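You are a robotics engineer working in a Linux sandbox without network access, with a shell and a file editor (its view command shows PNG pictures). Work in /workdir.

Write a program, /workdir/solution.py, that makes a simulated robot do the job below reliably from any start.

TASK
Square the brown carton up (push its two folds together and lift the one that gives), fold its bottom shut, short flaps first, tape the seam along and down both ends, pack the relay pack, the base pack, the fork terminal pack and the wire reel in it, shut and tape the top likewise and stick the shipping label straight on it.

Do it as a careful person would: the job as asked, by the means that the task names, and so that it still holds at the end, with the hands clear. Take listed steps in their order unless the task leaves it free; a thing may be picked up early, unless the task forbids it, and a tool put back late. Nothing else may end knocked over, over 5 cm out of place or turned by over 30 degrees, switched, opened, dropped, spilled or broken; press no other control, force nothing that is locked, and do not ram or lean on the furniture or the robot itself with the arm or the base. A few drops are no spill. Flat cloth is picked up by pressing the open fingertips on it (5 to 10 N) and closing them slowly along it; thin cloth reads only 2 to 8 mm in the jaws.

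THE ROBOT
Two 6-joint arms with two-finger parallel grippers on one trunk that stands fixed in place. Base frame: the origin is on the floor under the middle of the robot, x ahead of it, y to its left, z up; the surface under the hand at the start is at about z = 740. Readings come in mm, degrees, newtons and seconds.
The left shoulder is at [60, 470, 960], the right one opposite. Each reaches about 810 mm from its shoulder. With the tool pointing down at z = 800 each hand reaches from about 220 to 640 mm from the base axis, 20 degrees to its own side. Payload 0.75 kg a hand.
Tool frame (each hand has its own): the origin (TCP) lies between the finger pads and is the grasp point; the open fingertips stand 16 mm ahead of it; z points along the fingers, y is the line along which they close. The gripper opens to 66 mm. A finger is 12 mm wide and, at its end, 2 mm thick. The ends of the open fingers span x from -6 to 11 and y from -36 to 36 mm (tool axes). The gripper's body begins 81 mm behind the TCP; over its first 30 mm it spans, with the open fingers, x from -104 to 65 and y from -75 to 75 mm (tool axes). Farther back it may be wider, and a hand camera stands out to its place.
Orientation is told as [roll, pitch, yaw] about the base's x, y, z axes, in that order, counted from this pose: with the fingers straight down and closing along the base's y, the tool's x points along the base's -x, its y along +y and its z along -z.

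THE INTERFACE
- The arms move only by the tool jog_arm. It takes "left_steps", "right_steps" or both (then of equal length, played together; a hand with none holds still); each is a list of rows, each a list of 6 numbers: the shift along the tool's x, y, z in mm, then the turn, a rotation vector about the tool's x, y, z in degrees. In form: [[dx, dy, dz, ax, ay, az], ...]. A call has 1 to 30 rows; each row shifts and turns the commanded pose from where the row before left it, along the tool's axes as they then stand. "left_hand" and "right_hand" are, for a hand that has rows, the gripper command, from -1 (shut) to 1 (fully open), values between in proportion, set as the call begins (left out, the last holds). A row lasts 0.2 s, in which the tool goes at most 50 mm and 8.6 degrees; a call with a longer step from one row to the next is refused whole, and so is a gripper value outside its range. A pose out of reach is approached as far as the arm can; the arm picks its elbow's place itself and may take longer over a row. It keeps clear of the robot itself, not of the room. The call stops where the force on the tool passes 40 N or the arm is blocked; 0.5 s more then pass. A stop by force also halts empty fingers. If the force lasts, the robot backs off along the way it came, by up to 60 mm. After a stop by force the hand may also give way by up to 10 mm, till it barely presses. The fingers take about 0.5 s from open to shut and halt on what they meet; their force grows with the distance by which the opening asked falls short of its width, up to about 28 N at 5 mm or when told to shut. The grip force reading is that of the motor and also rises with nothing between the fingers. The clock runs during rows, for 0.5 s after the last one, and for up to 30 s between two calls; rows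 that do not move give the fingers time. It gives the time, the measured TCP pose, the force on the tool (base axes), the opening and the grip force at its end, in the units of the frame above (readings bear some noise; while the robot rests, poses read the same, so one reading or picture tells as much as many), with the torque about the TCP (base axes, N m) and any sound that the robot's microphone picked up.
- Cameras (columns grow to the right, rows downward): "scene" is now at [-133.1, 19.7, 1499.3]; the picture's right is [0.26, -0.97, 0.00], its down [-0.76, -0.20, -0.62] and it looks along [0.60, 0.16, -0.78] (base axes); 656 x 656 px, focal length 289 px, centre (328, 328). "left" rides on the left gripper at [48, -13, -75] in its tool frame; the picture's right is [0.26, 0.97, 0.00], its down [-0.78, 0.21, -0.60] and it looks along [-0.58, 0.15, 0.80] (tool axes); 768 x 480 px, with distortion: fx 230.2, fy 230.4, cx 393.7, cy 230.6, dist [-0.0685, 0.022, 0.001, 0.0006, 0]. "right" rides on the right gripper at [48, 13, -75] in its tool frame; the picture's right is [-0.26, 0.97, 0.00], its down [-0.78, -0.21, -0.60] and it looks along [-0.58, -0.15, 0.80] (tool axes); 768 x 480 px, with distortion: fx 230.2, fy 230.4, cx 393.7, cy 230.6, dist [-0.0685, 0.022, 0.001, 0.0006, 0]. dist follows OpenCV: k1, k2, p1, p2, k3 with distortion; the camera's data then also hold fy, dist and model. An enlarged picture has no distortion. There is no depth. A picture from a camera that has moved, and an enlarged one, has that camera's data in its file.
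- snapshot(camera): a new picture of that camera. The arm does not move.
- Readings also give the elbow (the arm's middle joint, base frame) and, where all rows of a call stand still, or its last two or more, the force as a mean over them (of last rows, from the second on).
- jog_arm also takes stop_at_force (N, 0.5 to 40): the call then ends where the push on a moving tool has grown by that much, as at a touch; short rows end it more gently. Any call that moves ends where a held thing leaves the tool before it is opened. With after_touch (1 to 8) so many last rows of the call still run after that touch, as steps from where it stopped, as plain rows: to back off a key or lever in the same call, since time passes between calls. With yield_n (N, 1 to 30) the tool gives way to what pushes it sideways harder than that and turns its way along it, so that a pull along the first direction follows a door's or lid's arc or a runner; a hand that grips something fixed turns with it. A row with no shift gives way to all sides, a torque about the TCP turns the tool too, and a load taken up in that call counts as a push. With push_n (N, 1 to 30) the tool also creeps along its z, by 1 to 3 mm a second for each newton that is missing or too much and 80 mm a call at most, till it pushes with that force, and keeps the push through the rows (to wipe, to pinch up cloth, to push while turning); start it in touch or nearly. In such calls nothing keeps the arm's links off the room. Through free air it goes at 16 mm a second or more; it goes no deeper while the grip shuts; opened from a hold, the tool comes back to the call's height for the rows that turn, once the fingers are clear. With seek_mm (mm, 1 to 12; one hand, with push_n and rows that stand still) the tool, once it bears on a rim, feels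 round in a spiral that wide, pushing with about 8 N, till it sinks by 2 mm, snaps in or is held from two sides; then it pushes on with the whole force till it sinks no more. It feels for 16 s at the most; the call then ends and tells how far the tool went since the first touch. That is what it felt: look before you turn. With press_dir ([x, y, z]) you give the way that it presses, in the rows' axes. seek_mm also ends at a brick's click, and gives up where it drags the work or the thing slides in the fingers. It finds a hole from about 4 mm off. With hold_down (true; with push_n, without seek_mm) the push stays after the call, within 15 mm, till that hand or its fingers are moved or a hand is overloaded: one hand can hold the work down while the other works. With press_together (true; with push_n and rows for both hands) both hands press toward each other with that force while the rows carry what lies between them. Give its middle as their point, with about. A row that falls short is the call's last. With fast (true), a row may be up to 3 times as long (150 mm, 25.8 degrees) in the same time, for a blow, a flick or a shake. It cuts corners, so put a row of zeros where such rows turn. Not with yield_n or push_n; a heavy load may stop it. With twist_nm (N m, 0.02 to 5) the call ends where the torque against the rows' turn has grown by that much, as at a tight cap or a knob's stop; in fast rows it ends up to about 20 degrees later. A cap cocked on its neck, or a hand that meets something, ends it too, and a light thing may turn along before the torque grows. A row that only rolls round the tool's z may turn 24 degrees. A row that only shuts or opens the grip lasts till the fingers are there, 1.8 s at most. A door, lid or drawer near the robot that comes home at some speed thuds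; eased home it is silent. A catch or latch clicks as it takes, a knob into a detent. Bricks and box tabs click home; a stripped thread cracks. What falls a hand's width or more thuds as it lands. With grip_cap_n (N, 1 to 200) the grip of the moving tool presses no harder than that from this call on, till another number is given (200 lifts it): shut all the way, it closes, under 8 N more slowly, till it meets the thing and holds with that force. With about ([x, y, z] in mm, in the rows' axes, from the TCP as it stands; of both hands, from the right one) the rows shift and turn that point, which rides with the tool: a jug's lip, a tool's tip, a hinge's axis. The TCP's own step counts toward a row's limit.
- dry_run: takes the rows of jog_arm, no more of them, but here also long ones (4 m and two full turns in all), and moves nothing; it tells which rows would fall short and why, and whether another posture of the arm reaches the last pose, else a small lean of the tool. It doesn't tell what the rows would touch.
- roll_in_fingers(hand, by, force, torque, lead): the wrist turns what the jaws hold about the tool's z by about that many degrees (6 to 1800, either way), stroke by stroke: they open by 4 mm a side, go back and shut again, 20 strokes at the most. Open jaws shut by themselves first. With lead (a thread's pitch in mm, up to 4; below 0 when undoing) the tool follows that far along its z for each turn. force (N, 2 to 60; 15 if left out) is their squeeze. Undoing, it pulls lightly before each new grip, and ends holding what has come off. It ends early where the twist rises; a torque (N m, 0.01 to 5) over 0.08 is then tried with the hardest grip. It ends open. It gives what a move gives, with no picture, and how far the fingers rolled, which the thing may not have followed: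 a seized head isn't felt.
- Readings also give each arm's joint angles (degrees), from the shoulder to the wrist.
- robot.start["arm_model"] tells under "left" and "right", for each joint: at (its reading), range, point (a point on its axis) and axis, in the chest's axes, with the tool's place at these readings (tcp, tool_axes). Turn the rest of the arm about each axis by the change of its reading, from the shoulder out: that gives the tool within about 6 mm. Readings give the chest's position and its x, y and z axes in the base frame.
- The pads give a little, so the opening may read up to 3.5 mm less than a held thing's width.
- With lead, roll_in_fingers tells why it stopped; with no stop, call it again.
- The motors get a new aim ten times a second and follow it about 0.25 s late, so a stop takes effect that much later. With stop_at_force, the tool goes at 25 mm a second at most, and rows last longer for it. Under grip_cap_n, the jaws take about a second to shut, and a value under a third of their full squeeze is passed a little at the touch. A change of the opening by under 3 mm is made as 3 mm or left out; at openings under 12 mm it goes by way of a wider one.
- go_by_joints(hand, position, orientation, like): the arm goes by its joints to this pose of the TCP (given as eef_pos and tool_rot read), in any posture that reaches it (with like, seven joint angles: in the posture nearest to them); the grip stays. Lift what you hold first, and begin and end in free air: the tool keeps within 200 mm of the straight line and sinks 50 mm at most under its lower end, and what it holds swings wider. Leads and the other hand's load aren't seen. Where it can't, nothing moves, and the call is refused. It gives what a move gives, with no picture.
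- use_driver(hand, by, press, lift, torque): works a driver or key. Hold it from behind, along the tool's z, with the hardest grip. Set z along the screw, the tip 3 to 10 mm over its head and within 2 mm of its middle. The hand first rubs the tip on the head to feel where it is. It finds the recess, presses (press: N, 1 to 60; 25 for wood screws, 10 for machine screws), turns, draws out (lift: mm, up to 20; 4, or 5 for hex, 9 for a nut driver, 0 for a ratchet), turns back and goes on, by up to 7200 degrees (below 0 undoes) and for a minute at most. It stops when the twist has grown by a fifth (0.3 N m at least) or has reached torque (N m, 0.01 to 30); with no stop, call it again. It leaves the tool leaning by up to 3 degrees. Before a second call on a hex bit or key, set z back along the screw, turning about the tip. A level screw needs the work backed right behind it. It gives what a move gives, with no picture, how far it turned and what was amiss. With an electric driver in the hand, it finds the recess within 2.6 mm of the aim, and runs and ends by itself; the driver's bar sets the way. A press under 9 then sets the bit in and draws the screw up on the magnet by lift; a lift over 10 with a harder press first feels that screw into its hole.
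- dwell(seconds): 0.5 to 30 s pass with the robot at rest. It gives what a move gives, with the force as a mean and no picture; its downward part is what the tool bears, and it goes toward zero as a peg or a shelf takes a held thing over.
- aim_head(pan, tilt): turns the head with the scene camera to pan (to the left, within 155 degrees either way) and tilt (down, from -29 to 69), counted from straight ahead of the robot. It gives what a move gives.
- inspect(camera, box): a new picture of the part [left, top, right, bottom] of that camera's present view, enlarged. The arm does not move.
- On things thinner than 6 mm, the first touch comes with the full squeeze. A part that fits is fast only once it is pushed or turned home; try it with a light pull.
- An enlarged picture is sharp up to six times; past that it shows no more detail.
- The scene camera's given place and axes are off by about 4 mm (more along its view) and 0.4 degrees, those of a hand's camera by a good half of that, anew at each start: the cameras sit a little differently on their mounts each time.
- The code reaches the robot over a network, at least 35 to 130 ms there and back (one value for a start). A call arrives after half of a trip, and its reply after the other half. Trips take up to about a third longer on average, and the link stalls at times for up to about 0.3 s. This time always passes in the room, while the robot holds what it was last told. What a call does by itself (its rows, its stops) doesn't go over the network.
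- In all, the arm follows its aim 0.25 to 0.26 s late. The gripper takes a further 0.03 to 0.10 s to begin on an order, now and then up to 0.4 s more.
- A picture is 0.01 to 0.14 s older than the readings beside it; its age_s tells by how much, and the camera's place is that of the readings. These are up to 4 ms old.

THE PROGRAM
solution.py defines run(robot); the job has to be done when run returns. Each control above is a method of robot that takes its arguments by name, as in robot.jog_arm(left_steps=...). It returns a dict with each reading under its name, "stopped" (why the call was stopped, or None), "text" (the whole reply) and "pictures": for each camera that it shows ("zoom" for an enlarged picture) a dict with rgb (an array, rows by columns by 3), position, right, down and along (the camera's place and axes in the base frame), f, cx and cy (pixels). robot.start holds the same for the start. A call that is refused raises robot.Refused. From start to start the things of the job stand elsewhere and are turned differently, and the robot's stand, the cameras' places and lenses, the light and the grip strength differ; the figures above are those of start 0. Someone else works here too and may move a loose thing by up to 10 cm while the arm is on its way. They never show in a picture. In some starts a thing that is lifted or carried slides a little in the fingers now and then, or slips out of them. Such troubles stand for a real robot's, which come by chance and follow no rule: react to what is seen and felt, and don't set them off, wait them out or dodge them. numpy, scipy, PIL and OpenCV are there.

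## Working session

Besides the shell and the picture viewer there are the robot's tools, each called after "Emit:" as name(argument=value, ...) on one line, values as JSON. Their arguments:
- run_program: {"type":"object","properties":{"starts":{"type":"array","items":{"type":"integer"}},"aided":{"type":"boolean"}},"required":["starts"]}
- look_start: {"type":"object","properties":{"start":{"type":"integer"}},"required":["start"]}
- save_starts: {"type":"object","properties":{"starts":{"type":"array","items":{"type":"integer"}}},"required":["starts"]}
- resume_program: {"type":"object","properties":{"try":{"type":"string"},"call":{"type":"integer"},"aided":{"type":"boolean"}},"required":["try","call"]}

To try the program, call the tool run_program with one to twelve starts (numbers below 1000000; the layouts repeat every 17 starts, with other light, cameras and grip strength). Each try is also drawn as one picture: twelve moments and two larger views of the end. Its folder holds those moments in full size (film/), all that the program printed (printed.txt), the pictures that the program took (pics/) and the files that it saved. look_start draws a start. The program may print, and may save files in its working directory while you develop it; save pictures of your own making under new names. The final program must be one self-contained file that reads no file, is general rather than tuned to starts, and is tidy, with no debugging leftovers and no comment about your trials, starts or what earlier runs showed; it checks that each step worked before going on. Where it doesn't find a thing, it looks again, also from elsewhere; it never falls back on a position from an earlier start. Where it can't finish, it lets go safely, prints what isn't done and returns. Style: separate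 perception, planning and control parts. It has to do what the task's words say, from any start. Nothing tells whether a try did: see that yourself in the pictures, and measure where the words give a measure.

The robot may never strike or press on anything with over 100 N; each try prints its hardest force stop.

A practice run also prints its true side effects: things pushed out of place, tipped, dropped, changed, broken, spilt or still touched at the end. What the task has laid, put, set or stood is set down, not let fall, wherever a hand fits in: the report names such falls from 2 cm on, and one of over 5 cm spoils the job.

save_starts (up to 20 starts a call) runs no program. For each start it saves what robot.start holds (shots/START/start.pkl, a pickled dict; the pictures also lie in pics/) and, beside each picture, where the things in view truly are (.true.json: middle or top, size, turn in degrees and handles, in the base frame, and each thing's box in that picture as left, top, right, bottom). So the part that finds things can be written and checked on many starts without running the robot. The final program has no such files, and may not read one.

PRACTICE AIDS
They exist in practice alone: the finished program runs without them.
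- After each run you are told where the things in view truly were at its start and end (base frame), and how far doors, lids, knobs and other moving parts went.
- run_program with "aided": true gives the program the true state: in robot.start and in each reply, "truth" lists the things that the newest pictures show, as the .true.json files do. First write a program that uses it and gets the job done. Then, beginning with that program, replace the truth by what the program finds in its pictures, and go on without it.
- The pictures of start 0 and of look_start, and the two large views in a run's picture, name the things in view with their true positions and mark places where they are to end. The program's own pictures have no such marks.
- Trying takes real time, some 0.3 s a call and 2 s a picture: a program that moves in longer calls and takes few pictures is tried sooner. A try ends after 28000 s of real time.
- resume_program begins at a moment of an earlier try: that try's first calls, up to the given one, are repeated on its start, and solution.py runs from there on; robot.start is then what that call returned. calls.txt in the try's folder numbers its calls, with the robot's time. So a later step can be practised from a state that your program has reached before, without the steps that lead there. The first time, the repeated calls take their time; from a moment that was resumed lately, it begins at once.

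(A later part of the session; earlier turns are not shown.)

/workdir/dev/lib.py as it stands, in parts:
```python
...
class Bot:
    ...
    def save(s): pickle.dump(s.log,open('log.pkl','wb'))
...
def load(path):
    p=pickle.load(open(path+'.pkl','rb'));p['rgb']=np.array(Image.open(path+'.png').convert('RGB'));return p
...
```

```bash
mkdir -p /workdir/src; cd /workdir/src; cat > 10_geometry.py <<'E'
"""Squares up a flat carton, shuts and tapes its bottom, packs it, shuts and tapes its top and labels it.

Lengths are in mm, angles in degrees, forces in N. Poses are 4 x 4 matrices in the base frame;
the pose of a hand is that of the point between its fingertips, with the tool's axes.
"""
import itertools
import math
from collections import namedtuple

import cv2
import numpy as np
from scipy.spatial.transform import Rotation

# ----------------------------------------------------------------------------------------------
# Geometry
# ----------------------------------------------------------------------------------------------

X, Y, Z = np.eye(3)


def sin(angle):
    return math.sin(math.radians(angle))


def cos(angle):
    return math.cos(math.radians(angle))


def bearing(y, x):
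    return math.degrees(math.atan2(y, x))


def wrap(angle, period=360):
    return (angle + period / 2) % period - period / 2


def length(vector):
    return float(np.linalg.norm(vector))


def unit(vector):
    return np.asarray(vector, float) / length(vector)


def shift(x=0, y=0, z=0):
    return np.array([[1, 0, 0, x], [0, 1, 0, y], [0, 0, 1, z], [0, 0, 0, 1]], float)


def rx(angle):
    c, s = cos(angle), sin(angle)
    return np.array([[1, 0, 0, 0], [0, c, -s, 0], [0, s, c, 0], [0, 0, 0, 1]])


def ry(angle):
    c, s = cos(angle), sin(angle)
    return np.array([[c, 0, s, 0], [0, 1, 0, 0], [-s, 0, c, 0], [0, 0, 0, 1]])


def rz(angle):
    c, s = cos(angle), sin(angle)
    return np.array([[c, -s, 0, 0], [s, c, 0, 0], [0, 0, 1, 0], [0, 0, 0, 1]])


def make_pose(position, axes):
    pose = shift(*position)
    pose[:3, :3] = axes
    return pose


def from_step(step):
    """The pose that a shift and a rotation vector stand for."""
    return make_pose(step[:3], cv2.Rodrigues(np.radians(np.asarray(step[3:], float)))[0])


def step_between(start, end):
    """The shift and rotation vector, in the axes of one pose, that lead to another."""
    change = inverse(start) @ end
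    return np.r_[change[:3, 3], Rotation.from_matrix(change[:3, :3]).as_rotvec(degrees=True)]


def inverse(pose):
    return make_pose(-pose[:3, :3].T @ pose[:3, 3], pose[:3, :3].T)


def blend(start, end, share):
    return start @ from_step(step_between(start, end) * share)


def place(pose, points):
    return np.asarray(points, float) @ pose[:3, :3].T + pose[:3, 3]


def yaw_of(pose):
    return bearing(pose[1, 0], pose[0, 0])


def pointing(position, along, camera_side):
    """A hand pose whose fingers point along one direction, with its camera toward another."""
    z = unit(along)
    x = unit(np.asarray(camera_side, float) - z * np.dot(camera_side, z))
    return make_pose(position, np.column_stack([x, np.cross(z, x), z]))


def block(xs, ys, zs):
    return np.array(list(itertools.product(xs, ys, zs)), float)


def drum(x, y, radius, zs, sides=24):
    turns = np.arange(sides) * 360 / sides
    return np.array([(x + radius * cos(a), y + radius * sin(a), z) for z in zs for a in turns])


def shape_of(*bodies):
    """Stacks convex bodies, each given by its corners, into one array."""
    most = max(len(body) for body in bodies)
    return np.array([np.resize(body, (most, 3)) for body in bodies])


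# ----------------------------------------------------------------------------------------------
# Arm kinematics
# ----------------------------------------------------------------------------------------------

SIDE = {"left": 1, "right": -1}
SHOULDER = {hand: np.array([60.0, 470 * side, 960]) for hand, side in SIDE.items()}
JOINT_SIGN = {"left": np.array([-1, 1, 1, -1, 1, -1]), "right": np.ones(6)}
JOINT_LOW = np.array([-175, -104, 2, -175, -105, -175])
JOINT_HIGH = np.array([175, 70, 178, 175, 126, 175])
ELBOW_OFFSET, UPPER_ARM, FOREARM, HAND_LENGTH = 59.55, 300, 300, 215.8
TIPS_FROM_TCP = shift(z=16)
REACH = 588


def joint_frames(hand, joints):
    q = joints * JOINT_SIGN[hand]
    links = [shift(*SHOULDER[hand]) @ rz(q[0]), ry(q[1]), shift(ELBOW_OFFSET, 0, UPPER_ARM) @ ry(q[2]),
             shift(z=FOREARM) @ rz(q[3]), ry(q[4]), shift(z=HAND_LENGTH) @ rz(q[5])]
    return list(itertools.accumulate(links, np.matmul))


def hand_pose(hand, joints):
    return joint_frames(hand, joints)[-1]


def lever_arms(hand, joints, point):
    """For each joint, the motion of a point of the hand in m per radian."""
    frames = joint_frames(hand, joints)
    point = place(frames[-1], point)
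    axes = [frame[:3, axis] for frame, axis in zip(frames, (2, 1, 1, 2, 1, 2))]
    return np.cross(axes, [point - frame[:3, 3] for frame in frames]) * JOINT_SIGN[hand][:, None] / 1000


def wrist_from_shoulder(hand, pose):
    return pose[:3, 3] - HAND_LENGTH * pose[:3, 2] - SHOULDER[hand]


def spare_reach(hand, pose):
    return REACH - length(wrist_from_shoulder(hand, pose))


def within_reach(hand, pose):
    """The pose, leaned about its fingertips toward the shoulder as far as is needed to reach it."""
    if spare_reach(hand, pose) >= 0:
        return pose
    tips = pose[:3, 3] - SHOULDER[hand]
    allowed = (tips @ tips + HAND_LENGTH ** 2 - REACH ** 2) / (2 * HAND_LENGTH * length(tips))
    if allowed > 1:
        raise Setback(f"a place is beyond the reach of the {hand} hand")
    local = pose[:3, :3].T @ unit(tips)
    lean = math.degrees(math.acos(local[2]) - math.acos(allowed))
    return pose @ from_step(np.r_[0, 0, 0, unit(np.cross(Z, local)) * lean])


def postures(hand, pose):
    """The two sets of joint angles that reach a pose, with the wrist bent either way."""
    pose = within_reach(hand, pose)
    wrist = wrist_from_shoulder(hand, pose)
    upper, kink = math.hypot(ELBOW_OFFSET, UPPER_ARM), bearing(ELBOW_OFFSET, UPPER_ARM)
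    bend = math.degrees(math.acos((wrist @ wrist - upper ** 2 - FOREARM ** 2) / (2 * upper * FOREARM)))
    waist = bearing(wrist[1], wrist[0])
    shoulder = (bearing(length(wrist[:2]), wrist[2]) - kink
                - bearing(FOREARM * sin(bend), upper + FOREARM * cos(bend)))
    rest = (rz(waist) @ ry(shoulder + bend + kink)).T @ pose
    pitch = math.degrees(math.acos(min(1, max(-1, rest[2, 2]))))
    return [JOINT_SIGN[hand] * (waist, shoulder, bend + kink, bearing(s * rest[1, 2], s * rest[0, 2]),
                                s * pitch, bearing(s * rest[2, 1], -s * rest[2, 0])) for s in (1, -1)]


def nearest_posture(hand, pose, joints):
    changes = [wrap(posture - joints) for posture in postures(hand, pose)]
    return joints + min(changes, key=length)


def joint_margin(joints):
    return min(np.min(joints - JOINT_LOW), np.min(JOINT_HIGH - joints))


class Setback(Exception):
    """A step did not go as planned."""


E
cat > 20_models.py <<'E'
# ----------------------------------------------------------------------------------------------
# What the things look like
# ----------------------------------------------------------------------------------------------

TABLE = 740
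HALF_LENGTH, HALF_WIDTH, HALF_HEIGHT, FLAP, CARD = 110, 75, 50.7, 75, 3
SHORT_HINGE_DROP = 3.5
OPEN, SHUT = (0, 0, 0, 0), (90, 90, 90, 90)


def on_table(x, y, yaw, height=0):
    return shift(x, y, TABLE + height) @ rz(yaw)


def carton_shape(corner=90, upper=OPEN, lower=OPEN):
    """Walls and flaps about the carton's middle. Flap angles, inward, are for the +x, +y, -x and -y sides."""
    across = HALF_WIDTH * np.array([cos(corner), sin(corner), 0])
    bodies = []
    for index in range(4):
        is_long = index % 2
        half = HALF_LENGTH if is_long else HALF_WIDTH
        wall = rz(180 * (index // 2)) @ (shift(*across) @ rz(90) if is_long
                                         else shift(HALF_LENGTH) @ rz(corner - 90)) @ shift(CARD / 2)
        faces = (-CARD / 2, CARD / 2)
        hinge = HALF_HEIGHT - (0 if is_long else SHORT_HINGE_DROP)
        flap = block(faces, (3 - half, half - 3), (0, FLAP))
        bodies.append(place(wall, block(faces, (-half, half), (-hinge, hinge))))
        bodies.append(place(wall @ shift(z=hinge) @ ry(-upper[index]), flap))
        bodies.append(place(wall @ rx(180) @ shift(z=hinge) @ ry(-lower[index]), flap))
    return np.array(bodies)


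def sleeve_middle(rise):
    """The middle of a lying carton, from the middle of its lowest wall; its z points to the bottom flaps."""
    return make_pose((0, -HALF_WIDTH * cos(rise), CARD + HALF_WIDTH * sin(rise)), np.column_stack([-Y, Z, -X]))


def sleeve_shape(rise):
    """The carton lying on a long wall, with its short walls risen from the flat by an angle."""
    return place(sleeve_middle(rise), carton_shape(rise))


FLAT_RISE = 2
FLAT_CARTON = sleeve_shape(FLAT_RISE)

HAND_BODY = np.vstack([block((-6, 11), (-36, 36), (0,)), block((-25, 25), (-75, 75), (-97, -127)),
                       block((-104,), (-22, 22), (-106, -151)), block((65,), (-20, 20), (-97,)),
                       block((-35, 35), (-35, 35), (-250,))])


E
cat > 30_perception.py <<'E'
# ----------------------------------------------------------------------------------------------
# Perception
# ----------------------------------------------------------------------------------------------

class View:
    """A picture without distortion, with its camera's pose and its colours freed of their cast."""

    def __init__(self, picture, camera, cast=None):
        self.camera = camera
        self.focal = picture["f"]
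        self.centre = np.array([picture["cx"], picture["cy"]]) - 0.5
        self.rgb = np.asarray(picture["rgb"])
        self.cast = np.ones(3) if cast is None else cast

    def pixels(self, points, camera=None):
        local = place(inverse(self.camera if camera is None else camera), points)
        return local[..., :2] / np.maximum(local[..., 2:], 5) * self.focal + self.centre

    def points(self, pixels, height):
        """Where the rays through pixels meet a level plane."""
        rays = (np.asarray(pixels, float) - self.centre) / self.focal
        rays = np.concatenate([rays, np.ones_like(rays[..., :1])], -1) @ self.camera[:3, :3].T
        return self.camera[:3, 3] + rays * (height - self.camera[2, 3]) / rays[..., 2:]


def camera_pose(picture):
    left, _, right = np.linalg.svd(np.column_stack([picture["right"], picture["down"], picture["along"]]))
    return make_pose(picture["position"], left @ right)


E
cat > 50_control.py <<'E'
# ----------------------------------------------------------------------------------------------
# Control
# ----------------------------------------------------------------------------------------------

FRICTION_LAG = np.array([0.28, 0.55, 0.47, 0.2, 0.13, 0.25])
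JOINT_YIELD = np.degrees(1 / np.array([60, 250, 220, 25, 37, 12]))
PARKED = np.array([-8.0, -25, 105, 0, 85, 0])
FAST, BRISK, SLOW, CREEP = 35, 18, 8, 4


class Arm:
    """What is known of one arm: where it is meant to be, what it was told, and how its readings err."""

    def __init__(self, hand, reading):
        self.hand = hand
        self.offset = np.zeros(6)
        self.trim = np.zeros(6)
        self.contact = np.zeros(3)
        self.in_step = True
        self.update(reading)
        self.adopt_reading()

    def update(self, reading):
        turn = Rotation.from_euler("xyz", reading[f"{self.hand}_tool_rot"], degrees=True).as_matrix()
        self.tcp = make_pose(reading[f"{self.hand}_eef_pos"], turn) @ ry(180)
        self.read_joints = np.delete(reading[f"{self.hand}_joint angles"], 2)
        self.opening = reading[f"{self.hand}_opening"]

    def adopt_reading(self):
        self.goal, self.force, self.sent = self.joints, np.zeros(3), self.tcp

    @property
    def joints(self):
        return self.read_joints + self.offset

    @property
    def pose(self):
        return hand_pose(self.hand, self.joints)

    @property
    def aim(self):
        return hand_pose(self.hand, self.goal)

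    def command(self, joints, force, direction):
        """The TCP pose to ask for, so that the soft joints get to their angles and press with a force."""
        give = JOINT_YIELD * (lever_arms(self.hand, joints, self.contact) @ force)
        asked = joints - self.offset + self.trim + give + FRICTION_LAG * direction
        return hand_pose(self.hand, asked) @ inverse(TIPS_FROM_TCP)

    def commands(self, track, start):
        """The TCP poses for a track of joint angles and forces, ending at rest."""
        poses, direction = [], np.zeros(6)
        for joints, force in track:
            direction = np.clip(direction + (joints - start) / 0.12, -1, 1)
            poses.append(self.command(joints, force, direction))
            start = joints
        return poses + [poses[-1], self.command(*track[-1], 0)]


class Robot:
    """Moves the hands to true poses and takes pictures with true camera poses."""

    def __init__(self, link):
        self.link = link
        self.arms = {hand: Arm(hand, link.start) for hand in SIDE}
        self.lenses = {}
        self.mounts = {}

    def call(self, tool, **arguments):
        reply = getattr(self.link, tool)(**arguments)
        if "left_eef_pos" in reply:
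            for arm in self.arms.values():
                arm.update(reply)
        return reply

    def wait(self, seconds):
        self.call("dwell", seconds=seconds)

    def start_cameras(self):
        self.call("aim_head", pan=-8, tilt=54)
        for name in ("scene", "left", "right"):
            picture = self.call("snapshot", camera=name)["pictures"][name]
            carrier = self.arms[name].tcp @ TIPS_FROM_TCP if name in SIDE else np.eye(4)
            self.mounts[name] = inverse(carrier) @ camera_pose(picture)
            self.lenses[name] = View(picture, np.eye(4))

    def look(self, name, points):
        """An enlarged view, by one camera, of the region that some points span."""
        camera = (self.arms[name].pose if name in SIDE else np.eye(4)) @ self.mounts[name]
        lens = self.lenses[name]
        pixels = lens.pixels(np.reshape(points, (-1, 3)), camera)
        size = np.array(lens.rgb.shape[1::-1])
        low = np.clip(pixels.min(0), 0, size - 60)
        high = np.clip(pixels.max(0), low + 60, size)
        reply = self.call("inspect", camera=name, box=[int(edge) for edge in (*low, *high)])
        return View(reply["pictures"]["zoom"], camera, lens.cast)

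    def follow(self, tracks, grip=None, starts=None, **options):
        """Plays tracks of equal length and returns what was heard on the way."""
        poses = {}
        for hand, track in tracks.items():
            arm = self.arms[hand]
            poses[hand] = [arm.sent] + arm.commands(track, starts[hand] if starts else arm.goal)
        poses = split_long_rows(poses)
        for hand, width in (grip or {}).items():
            options[f"{hand}_hand"] = width / 33 - 1
        heard = ""
        for first in range(0, max(map(len, poses.values())) - 1, 30):
            parts = {hand: path[first:first + 31] for hand, path in poses.items()}
            rows = {f"{hand}_steps": [step_between(*pair).tolist() for pair in itertools.pairwise(part)]
                    for hand, part in parts.items()}
            reply = self.call("jog_arm", **rows, **options)
            for hand, part in parts.items():
                self.arms[hand].sent = part[-1]
            self.check_reply(reply, tracks)
            heard += "".join(line for line in reply["text"].splitlines() if line.startswith("heard"))
        for hand, track in tracks.items():
            self.arms[hand].goal, self.arms[hand].force = track[-1]
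        return heard

    def check_reply(self, reply, moved):
        if reply["stopped"]:
            for arm in self.arms.values():
                arm.adopt_reading()
            raise Setback("a hand met something in its way")
        if "out of reach" in reply["text"]:
            for hand in moved:
                self.arms[hand].adopt_reading()
                self.arms[hand].in_step = False
            raise Setback("a hand fell short of its way")

    def move(self, paths, speed=BRISK, grip=None):
        """Moves hands together in straight lines through their waypoints, by `speed` mm a row."""
        starts = {hand: (self.arms[hand].goal, self.arms[hand].force) for hand in paths}
        return self.follow(straight_tracks(starts, paths, speed), grip)

    def swing(self, routes, grip=None):
        """Moves hands together through sets of joint angles."""
        routes = {hand: [self.arms[hand].goal, *route] for hand, route in routes.items()}
        self.follow(joint_tracks(routes), grip)
        for hand in routes:
            arm = self.arms[hand]
            if np.abs(arm.joints - arm.goal).max() > 60:
                self.go_by_joints(hand)

    def go_by_joints(self, hand):
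        """Brings the robot's own posture and commanded pose back in step with the goal."""
        arm = self.arms[hand]
        tcp = arm.command(arm.goal, np.zeros(3), 0)
        turn = Rotation.from_matrix((tcp @ ry(180))[:3, :3]).as_euler("xyz", degrees=True)
        try:
            self.call("go_by_joints", hand=hand, position=tcp[:3, 3].tolist(), orientation=turn.tolist(),
                      like=np.insert(arm.goal - arm.offset, 2, 0).tolist())
        except self.link.Refused as refusal:
            arm.adopt_reading()
            raise Setback(f"the {hand} arm cannot take up its posture") from refusal
        arm.sent, arm.in_step = tcp, True

    def settle(self, *hands, tolerance=1.5):
        """Trims away what free hands have fallen short by."""
        for _ in range(4):
            arms = [self.arms[hand] for hand in hands]
            arms = [arm for arm in arms
                    if length(place(arm.pose, arm.contact) - place(arm.aim, arm.contact)) > tolerance]
            if not arms:
                return
            for arm in arms:
                arm.trim = np.clip(arm.trim + 0.7 * (arm.goal - arm.joints), -3, 3)
            self.follow({arm.hand: [(arm.goal, arm.force)] for arm in arms},
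                        starts={arm.hand: arm.joints for arm in arms})

    def grip(self, widths, squeeze=200):
        tracks = {hand: [(self.arms[hand].goal, self.arms[hand].force)] * (2 if squeeze > 30 else 7)
                  for hand in widths}
        self.follow(tracks, widths, grip_cap_n=squeeze)

    def approach(self, paths, above, grip=None):
        """Swings hands to over the start of their paths, in postures that suit the whole of them."""
        routes = {}
        for hand, path in paths.items():
            joints = best_posture(hand, [raised(pose_of(path[0]), above), *path])
            routes[hand] = route_between(hand, self.arms[hand].goal, joints, above)
        self.swing(routes, grip)

    def lift(self, hands, above, speed=BRISK):
        self.move({hand: [raised(self.arms[hand].aim, above)] for hand in hands}, speed)

    def park(self, *hands):
        """Swings raised hands out of the scene camera's way."""
        hands = [hand for hand in hands or SIDE if length(self.arms[hand].goal - PARKED) > 0.1]
        if hands:
            self.swing({hand: [np.r_[PARKED[:3], self.arms[hand].goal[3:]], PARKED] for hand in hands})
        for hand in hands:
            if not self.arms[hand].in_step:
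                self.go_by_joints(hand)


E
cat > 40_planning.py <<'E'
# ----------------------------------------------------------------------------------------------
# Planning: motion
# ----------------------------------------------------------------------------------------------

Press = namedtuple("Press", "pose force")


def pose_of(waypoint):
    return waypoint.pose if isinstance(waypoint, Press) else waypoint


def force_of(waypoint):
    return np.asarray(waypoint.force, float) if isinstance(waypoint, Press) else np.zeros(3)


def lowest_point(pose):
    return place(pose, HAND_BODY)[:, 2].min()


def raised(pose, height):
    return shift(z=max(0, height - lowest_point(pose))) @ pose


def rows_needed(start, end, speed, turn):
    step = step_between(start, end)
    return max(1, math.ceil(length(step[:3]) / speed), math.ceil(length(step[3:]) / turn))


def padded(paths):
    most = max(map(len, paths.values()))
    return {hand: list(path) + [path[-1]] * (most - len(path)) for hand, path in paths.items()}


def smoothed(tracks):
    """Splits rows in which a joint goes far, eases into the end and drops the starting point."""
    result = {hand: [] for hand in tracks}
    count = max(map(len, tracks.values()))
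    for row in range(1, count):
        widest = max(np.abs(track[row][0] - track[row - 1][0]).max() for track in tracks.values())
        shares = np.linspace(0, 1, math.ceil(widest / 12 + 1e-6) + 1)
        if row == count - 1:
            shares = np.insert(shares, -1, 1 - 0.3 * shares[1])
        for hand, track in tracks.items():
            result[hand] += [tuple(before + (after - before) * share
                                   for before, after in zip(track[row - 1], track[row])) for share in shares[1:]]
    return result


def straight_tracks(starts, paths, speed):
    """Joint angles and forces, row by row, that take hands straight from waypoint to waypoint."""
    tracks = {hand: [start] for hand, start in starts.items()}
    for waypoints in zip(*padded(paths).values()):
        legs = {hand: (hand_pose(hand, tracks[hand][-1][0]), within_reach(hand, pose_of(waypoint)))
                for hand, waypoint in zip(paths, waypoints)}
        forces = {hand: (tracks[hand][-1][1], force_of(waypoint)) for hand, waypoint in zip(paths, waypoints)}
        rows = max(*(rows_needed(*leg, speed, min(7, 2 + speed / 3)) for leg in legs.values()),
                   *(math.ceil(length(after - before) / 3) for before, after in forces.values()))
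        for hand, share in itertools.product(paths, np.arange(1, rows + 1) / rows):
            joints = nearest_posture(hand, blend(*legs[hand], share), tracks[hand][-1][0])
            if joint_margin(joints) < min(5, joint_margin(starts[hand][0])):
                raise Setback(f"a joint of the {hand} arm would reach its end")
            tracks[hand].append((joints, forces[hand][0] * (1 - share) + forces[hand][1] * share))
    return smoothed(tracks)


def joint_tracks(routes):
    """Joint angles, row by row, along routes that are straight in the joints."""
    tracks = {}
    for hand, route in routes.items():
        track = [route[0]]
        for start, end in itertools.pairwise(route):
            rows = math.ceil(length((end - start) / (5, 5, 5, 8, 7, 8)) + 1e-6)
            track += list(np.linspace(start, end, rows + 1)[1:])
        tracks[hand] = [(joints, np.zeros(3)) for joints in track]
    return smoothed(padded(tracks))


def split_long_rows(paths):
    """Divides rows that are longer than the robot allows, for all hands alike."""
    result = {hand: path[:1] for hand, path in paths.items()}
    for row in range(1, max(map(len, paths.values()))):
        parts = max(rows_needed(path[row - 1], path[row], 49, 8.5) for path in paths.values())
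        for hand, path in paths.items():
            result[hand] += [blend(path[row - 1], path[row], (part + 1) / parts) for part in range(parts)]
    return result


def path_margin(hand, joints, path):
    """How near the joints come to their ends on a path that is begun in a posture."""
    margin = joint_margin(joints)
    for start, end in itertools.pairwise(map(pose_of, path)):
        rows = rows_needed(start, end, 30, 10)
        for row in range(rows):
            joints = nearest_posture(hand, blend(start, end, (row + 1) / rows), joints)
            margin = min(margin, joint_margin(joints))
    return margin


def best_posture(hand, path):
    return max(postures(hand, pose_of(path[0])), key=lambda joints: min(15, path_margin(hand, joints, path)))


def route_between(hand, start, end, above):
    """A route in the joints that keeps the hand up: direct, or with the wrist turned in the parked place."""
    heights = [lowest_point(hand_pose(hand, joints)) for joints in np.linspace(start, end, 12)]
    if min(heights) > min(above, heights[0], heights[-1]) - 10 and np.abs(end - start)[3:5].max() < 70:
        return [end]
    return [np.r_[PARKED[:3], start[3:]], np.r_[PARKED[:3], end[3:]], end]


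def viewing_postures(hand, mount, target, count):
    """Postures, as unlike each other as may be, in which a hand's camera sees a point past the fingers."""
    sight = mount[:3, :3] @ (0, -sin(20), cos(20))
    eye = inverse(pointing(mount[:3, 3], sight, X))
    options = []
    for x, y, z, roll in itertools.product((220, 330, 440), (20, 170, 320), (1000, 1130), range(0, 360, 30)):
        position = np.array([x, y * SIDE[hand], z])
        pose = pointing(position, target - position, -X) @ rz(roll) @ eye
        body = place(pose, HAND_BODY)
        if 10 < spare_reach(hand, pose) < 300 and body[:, 2].min() > 900 and body[:, 0].max() < 540:
            options += [joints for joints in postures(hand, pose)
                        if joint_margin(joints) > 15 and abs(joints[4]) > 20 and 290 < length(target - position) < 620]
    chosen = [min(options, key=lambda joints: length(joints - PARKED))]
    weights = np.array([3, 2, 2, 1, 1, 1])
    while len(chosen) < count:
        chosen.append(max(options, key=lambda joints: min(length((joints - other) * weights) for other in chosen)))
    return sorted(chosen, key=lambda joints: (joints[4] < 0, joints[3]))


E
cat > ../dev/build.py <<'E'
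import glob
def build():
    s=''.join(open(f).read() for f in sorted(glob.glob('/workdir/src/[0-9]*.py')));open('/workdir/dev/sol.py','w').write(s.rstrip()+'\n')
if __name__=='__main__': build()
E
cd ..; python3 dev/build.py
cat > solution.py <<'E'
import sys,pickle,time; sys.path.insert(0,'/workdir/dev')
from sol import *
def run(robot):
    t0=time.time();r=Robot(robot);truth={};call=r.call
    def spy(tool,**k):
        o=call(tool,**k)
        for t in o.get('truth') or []: truth[t['name']]=t
        if tool=='go_by_joints' or 'out of reach' in o['text'] or o['stopped']: print(tool,o['text'][-200:])
        return o
    r.call=spy
    r.lift(SIDE,1000);r.park();r.start_cameras()
    D=dict(wide=r.look('scene',block((200,760),(-820,520),(740,))),truth=truth,lenses=r.lenses,mounts=r.mounts)
    t=truth['brown carton'];C=on_table(*t['centre'][:2],t['yaw']+90)
    D['flat']=r.look('scene',place(C,block((-170,170),(-300,150),(0,))))
    D['items']=r.look('scene',block((230,720),(-200,450),(740,)))
    t=truth['red tape gun'];D['gun']=r.look('scene',place(on_table(*t['centre'][:2],t['yaw']),block((-190,190),(-120,120),(0,60))))
    for h in SIDE:
        D[h]=[]
        for q in viewing_postures(h,r.mounts[h],place(C,(0,-75,0)),8):
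            r.swing({h:route_between(h,r.arms[h].goal,q,900)});r.wait(.5)
            D[h].append((r.arms[h].joints,r.look(h,place(C,block((-190,190),(-330,180),(0,))))))
        r.park(h)
    pickle.dump(D,open('D.pkl','wb'));print(time.time()-t0,D['wide'].rgb.shape,D['flat'].rgb.shape,D['left'][0][1].rgb.shape)
E
```

```text
(no output)
```

Emit:
run_program(starts=[8,10], aided=true)

```text
start 8: the program crashed; ended at 57 s after 24 calls; force stops 0; side effects: none; picture: runs/060_start8/film.png
truly, at the start (base frame, mm): brown carton middle [481.0, -288.0, 742.0], turned -61.0 degrees; relay pack middle [367.0, -64.0, 759.0], turned -46.0 degrees; brown carton inside top [442.0, -309.0, 818.0], turned -61.0 degrees; base pack middle [334.0, 59.0, 757.0], turned 152.0 degrees; fork terminal pack middle [491.0, -82.0, 755.0], turned -110.0 degrees; wire reel middle [426.0, 81.0, 758.0], turned -173.0 degrees; shipping label middle [606.0, -61.0, 815.0], turned -92.0 degrees; brown carton left bottom flap middle [390.0, -298.0, 748.0], turned to 0.0 degrees (shut 90.0, open 0.0); brown carton front bottom flap middle [403.0, -331.0, 742.0], turned to 0.0 degrees (shut 90.0, open 0.0); brown carton left wall middle [464.0, -257.0, 748.0], turned to 2.0 degrees (shut 90.0, open 0.0); brown carton back bottom flap middle [475.0, -462.0, 751.0], turned to 0.0 degrees (shut 90.0, open 0.0); brown carton left top flap middle [539.0, -216.0, 748.0], turned to 0.0 degrees (shut 90.0, open 0.0); brown carton back wall middle [553.0, -419.0, 751.0], turned to 178.0 degrees (shut 90.0, open 0.0); brown carton front top flap middle [559.0, -245.0, 742.0], turned to 0.0 degrees (shut 90.0, open 0.0); brown carton back top flap middle [631.0, -377.0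, 751.0], turned to -0.0 degrees (shut 90.0, open 0.0); label feeder middle [632.0, -62.0, 777.0], turned -92.0 degrees
truly, at the end (base frame, mm): brown carton middle [481.0, -288.0, 742.0], turned -61.0 degrees; relay pack middle [367.0, -64.0, 759.0], turned -46.0 degrees; brown carton inside top [442.0, -309.0, 818.0], turned -61.0 degrees; base pack middle [334.0, 59.0, 757.0], turned 152.0 degrees; fork terminal pack middle [491.0, -82.0, 755.0], turned -110.0 degrees; wire reel middle [426.0, 81.0, 758.0], turned -173.0 degrees; shipping label middle [606.0, -61.0, 815.0], turned -92.0 degrees; brown carton back bottom flap middle [475.0, -462.0, 751.0], turned to 0.0 degrees (shut 90.0, open 0.0); brown carton front bottom flap middle [403.0, -331.0, 742.0], turned to 0.0 degrees (shut 90.0, open 0.0); red tape gun middle [510.0, -655.0, 769.0], turned 13.0 degrees; brown carton left bottom flap middle [390.0, -298.0, 748.0], turned to 0.0 degrees (shut 90.0, open 0.0); brown carton back wall middle [553.0, -419.0, 751.0], turned to 178.0 degrees (shut 90.0, open 0.0)
truly, parts that move: brown carton left bottom flap turns from 90 (shut) to 0 (open) degrees: 0 at the start, 0 to 0 on the way, 0 at the end; brown carton front bottom flap turns from 90 (shut) to 0 (open) degrees: 0 at the start, 0 to 0 on the way, 0 at the end; brown carton left wall turns from 90 (shut) to 0 (open) degrees: 2 at the start, 2 to 2 on the way, 2 at the end; brown carton back bottom flap turns from 90 (shut) to 0 (open) degrees: 0 at the start, 0 to 0 on the way, 0 at the end; brown carton left top flap turns from 90 (shut) to 0 (open) degrees: 0 at the start, 0 to 0 on the way, 0 at the end; brown carton back wall turns from 90 (shut) to 0 (open) degrees: 178 at the start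, 178 to 178 on the way, 178 at the end; brown carton front top flap turns from 90 (shut) to 0 (open) degrees: 0 at the start, 0 to 0 on the way, 0 at the end; brown carton back top flap turns from 90 (shut) to 0 (open) degrees: -0 at the start, -0 to -0 on the way, -0 at the end
jog_arm 9, 1257.0]
left joints allow a turn about the tool's z of: [0.0, -360.0]
chest position: [0.0, -0.1, 959.8]
chest axes: [[1.0, 0.0, 0.0], [0.0, 1.0, 0.0], [0.0, 0.0, 1.0]]
head pan, tilt: [-8.0, 53.9]
Traceback (most recent call last):
  File "solution.py", line 20, in run
    r.swing({h:route_between(h,r.arms[h].goal,q,900)});r.wait(.5)
    ~~~~~~~^^^^^^^^^^^^^^^^^^^^^^^^^^^^^^^^^^^^^^^^^^^
  File "/workdir/dev/sol.py", line 549, in swing
    self.follow(joint_tracks(routes), grip)
    ~~~~~~~~~~~^^^^^^^^^^^^^^^^^^^^^^^^^^^^
  File "/workdir/dev/sol.py", line 524, in follow
    self.check_reply(reply, tracks)
    ~~~~~~~~~~~~~~~~^^^^^^^^^^^^^^^
  File "/workdir/dev/sol.py", line 539, in check_reply
    raise Setback("a hand fell short of its way")
sol.Setback: a hand fell short of its way

start 10: the program ran to its end; ended at 242 s after 82 calls; force stops 0; side effects: none; picture: runs/060_start10/film.png
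truly, at the start (base frame, mm): brown carton middle [475.0, -16.0, 742.0], turned -96.0 degrees; relay pack middle [403.0, 147.0, 759.0], turned -83.0 degrees; brown carton inside top [430.0, -11.0, 818.0], turned -96.0 degrees; base pack middle [348.0, 294.0, 757.0], turned -166.0 degrees; fork terminal pack middle [436.0, 254.0, 755.0], turned -13.0 degrees; wire reel middle [490.0, 353.0, 758.0], turned 61.0 degrees; shipping label middle [575.0, 216.0, 815.0], turned -96.0 degrees; brown carton front bottom flap middle [386.0, -6.0, 742.0], turned to 0.0 degrees (shut 90.0, open 0.0); brown carton left bottom flap middle [394.0, 28.0, 748.0], turned to 0.0 degrees (shut 90.0, open 0.0); brown carton back bottom flap middle [371.0, -156.0, 751.0], turned to 0.0 degrees (shut 90.0, open 0.0); brown carton left wall middle [479.0, 19.0, 748.0], turned to 2.0 degrees (shut 90.0, open 0.0); brown carton back wall middle [459.0, -165.0, 751.0], turned to 178.0 degrees (shut 90.0, open 0.0); label feeder middle [601.0, 214.0, 777.0], turned -96.0 degrees; brown carton left top flap middle [563.0, 10.0, 748.0], turned to 0.0 degrees (shut 90.0, open 0.0); brown carton front top flap middle [563.0, -25.0, 742.0], turned to 0.0 degrees (shut 90.0, open 0.0); brown carton back top flap middle [547.0, -174.0, 751.0], turned to 0.0 degrees (shut 90.0, open 0.0)
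truly, at the end (base frame, mm): brown carton middle [475.0, -16.0, 742.0], turned -96.0 degrees; relay pack middle [403.0, 147.0, 759.0], turned -83.0 degrees; brown carton inside top [430.0, -11.0, 818.0], turned -96.0 degrees; base pack middle [348.0, 294.0, 757.0], turned -166.0 degrees; fork terminal pack middle [436.0, 254.0, 755.0], turned -13.0 degrees; wire reel middle [490.0, 353.0, 758.0], turned 61.0 degrees; shipping label middle [575.0, 216.0, 815.0], turned -96.0 degrees; red tape gun middle [472.0, -420.0, 769.0], turned 3.0 degrees
truly, parts that move: brown carton front bottom flap turns from 90 (shut) to 0 (open) degrees: 0 at the start, 0 to 0 on the way, 0 at the end; brown carton left bottom flap turns from 90 (shut) to 0 (open) degrees: 0 at the start, 0 to 0 on the way, 0 at the end; brown carton back bottom flap turns from 90 (shut) to 0 (open) degrees: 0 at the start, 0 to 0 on the way, 0 at the end; brown carton left wall turns from 90 (shut) to 0 (open) degrees: 2 at the start, 2 to 2 on the way, 2 at the end; brown carton back wall turns from 90 (shut) to 0 (open) degrees: 178 at the start, 178 to 178 on the way, 178 at the end; brown carton left top flap turns from 90 (shut) to 0 (open) degrees: 0 at the start, 0 to 0 on the way, 0 at the end; brown carton front top flap turns from 90 (shut) to 0 (open) degrees: 0 at the start, 0 to 0 on the way, 0 at the end; brown carton back top flap turns from 90 (shut) to 0 (open) degrees: 0 at the start, 0 to 0 on the way, 0 at the end
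119.94958829879761 (656, 656, 3) (656, 656, 3) (480, 768, 3)
```

```bash
cd /workdir; python3 - <<'E'
import re
p='/workdir/src/40_planning.py';s=open(p).read()
a=s.index('def route_between');b=s.index('def viewing_postures')
s=s[:a]+'''def route_by_parking(start, end):
    """A route that turns the wrist in the parked place, and bends it through straight with no other joint moving."""
    bend = start[4] if abs(start[4]) > 35 else math.copysign(35, start[4])
    turned = [np.r_[PARKED[:3], end[3], bend, end[5]]] if start[4] * end[4] < 0 else []
    return [np.r_[PARKED[:3], start[3], bend, start[5]], *turned, np.r_[PARKED[:3], end[3:]], end]


def route_between(hand, start, end, above):
    """A route in the joints that keeps the hand up."""
    heights = [lowest_point(hand_pose(hand, joints)) for joints in np.linspace(start, end, 16)]
    if min(heights) > min(above, heights[0], heights[-1]) - 10 and start[4] * end[4] > 0 and abs(end - start)[3] < 130:
        return [end]
    return route_by_parking(start, end)


'''+s[b:]
s=s.replace("rows = math.ceil(length((end - start) / (5, 5, 5, 8, 7, 8)) + 1e-6)\n","rows = math.ceil(length((end - start) / (6, 7, 7, 10, 8.2, 10)))\n").replace("track = [route[0]]\n","track = [route[0]] * 2\n")
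open(p,'w').write(s)
p='/workdir/src/50_control.py';s=open(p).read()
s=s.replace("[np.r_[PARKED[:3], self.arms[hand].goal[3:]], PARKED]","route_by_parking(self.arms[hand].goal, PARKED)")
open(p,'w').write(s)
E
python3 dev/build.py; cat > dev/t.py <<'E'
import sys,pickle;sys.path.insert(0,'/workdir/dev')
from sol import *
from PIL import Image
D=pickle.load(open('/workdir/runs/060_start10/D.pkl','rb'))
top=np.hstack([cv2.resize(D[k].rgb,(480,480),interpolation=cv2.INTER_AREA) for k in ('wide','flat','items','gun')])
v=[cv2.resize(x[1].rgb,(320,200),interpolation=cv2.INTER_AREA) for h in SIDE for x in D[h]];v+=[v[0]*0]*2
Image.fromarray(np.vstack([top]+[np.hstack(v[i:i+6]) for i in (0,6,12)])).save('/workdir/v/a.png')
E
python3 dev/t.py
```

```text
(no output)
```

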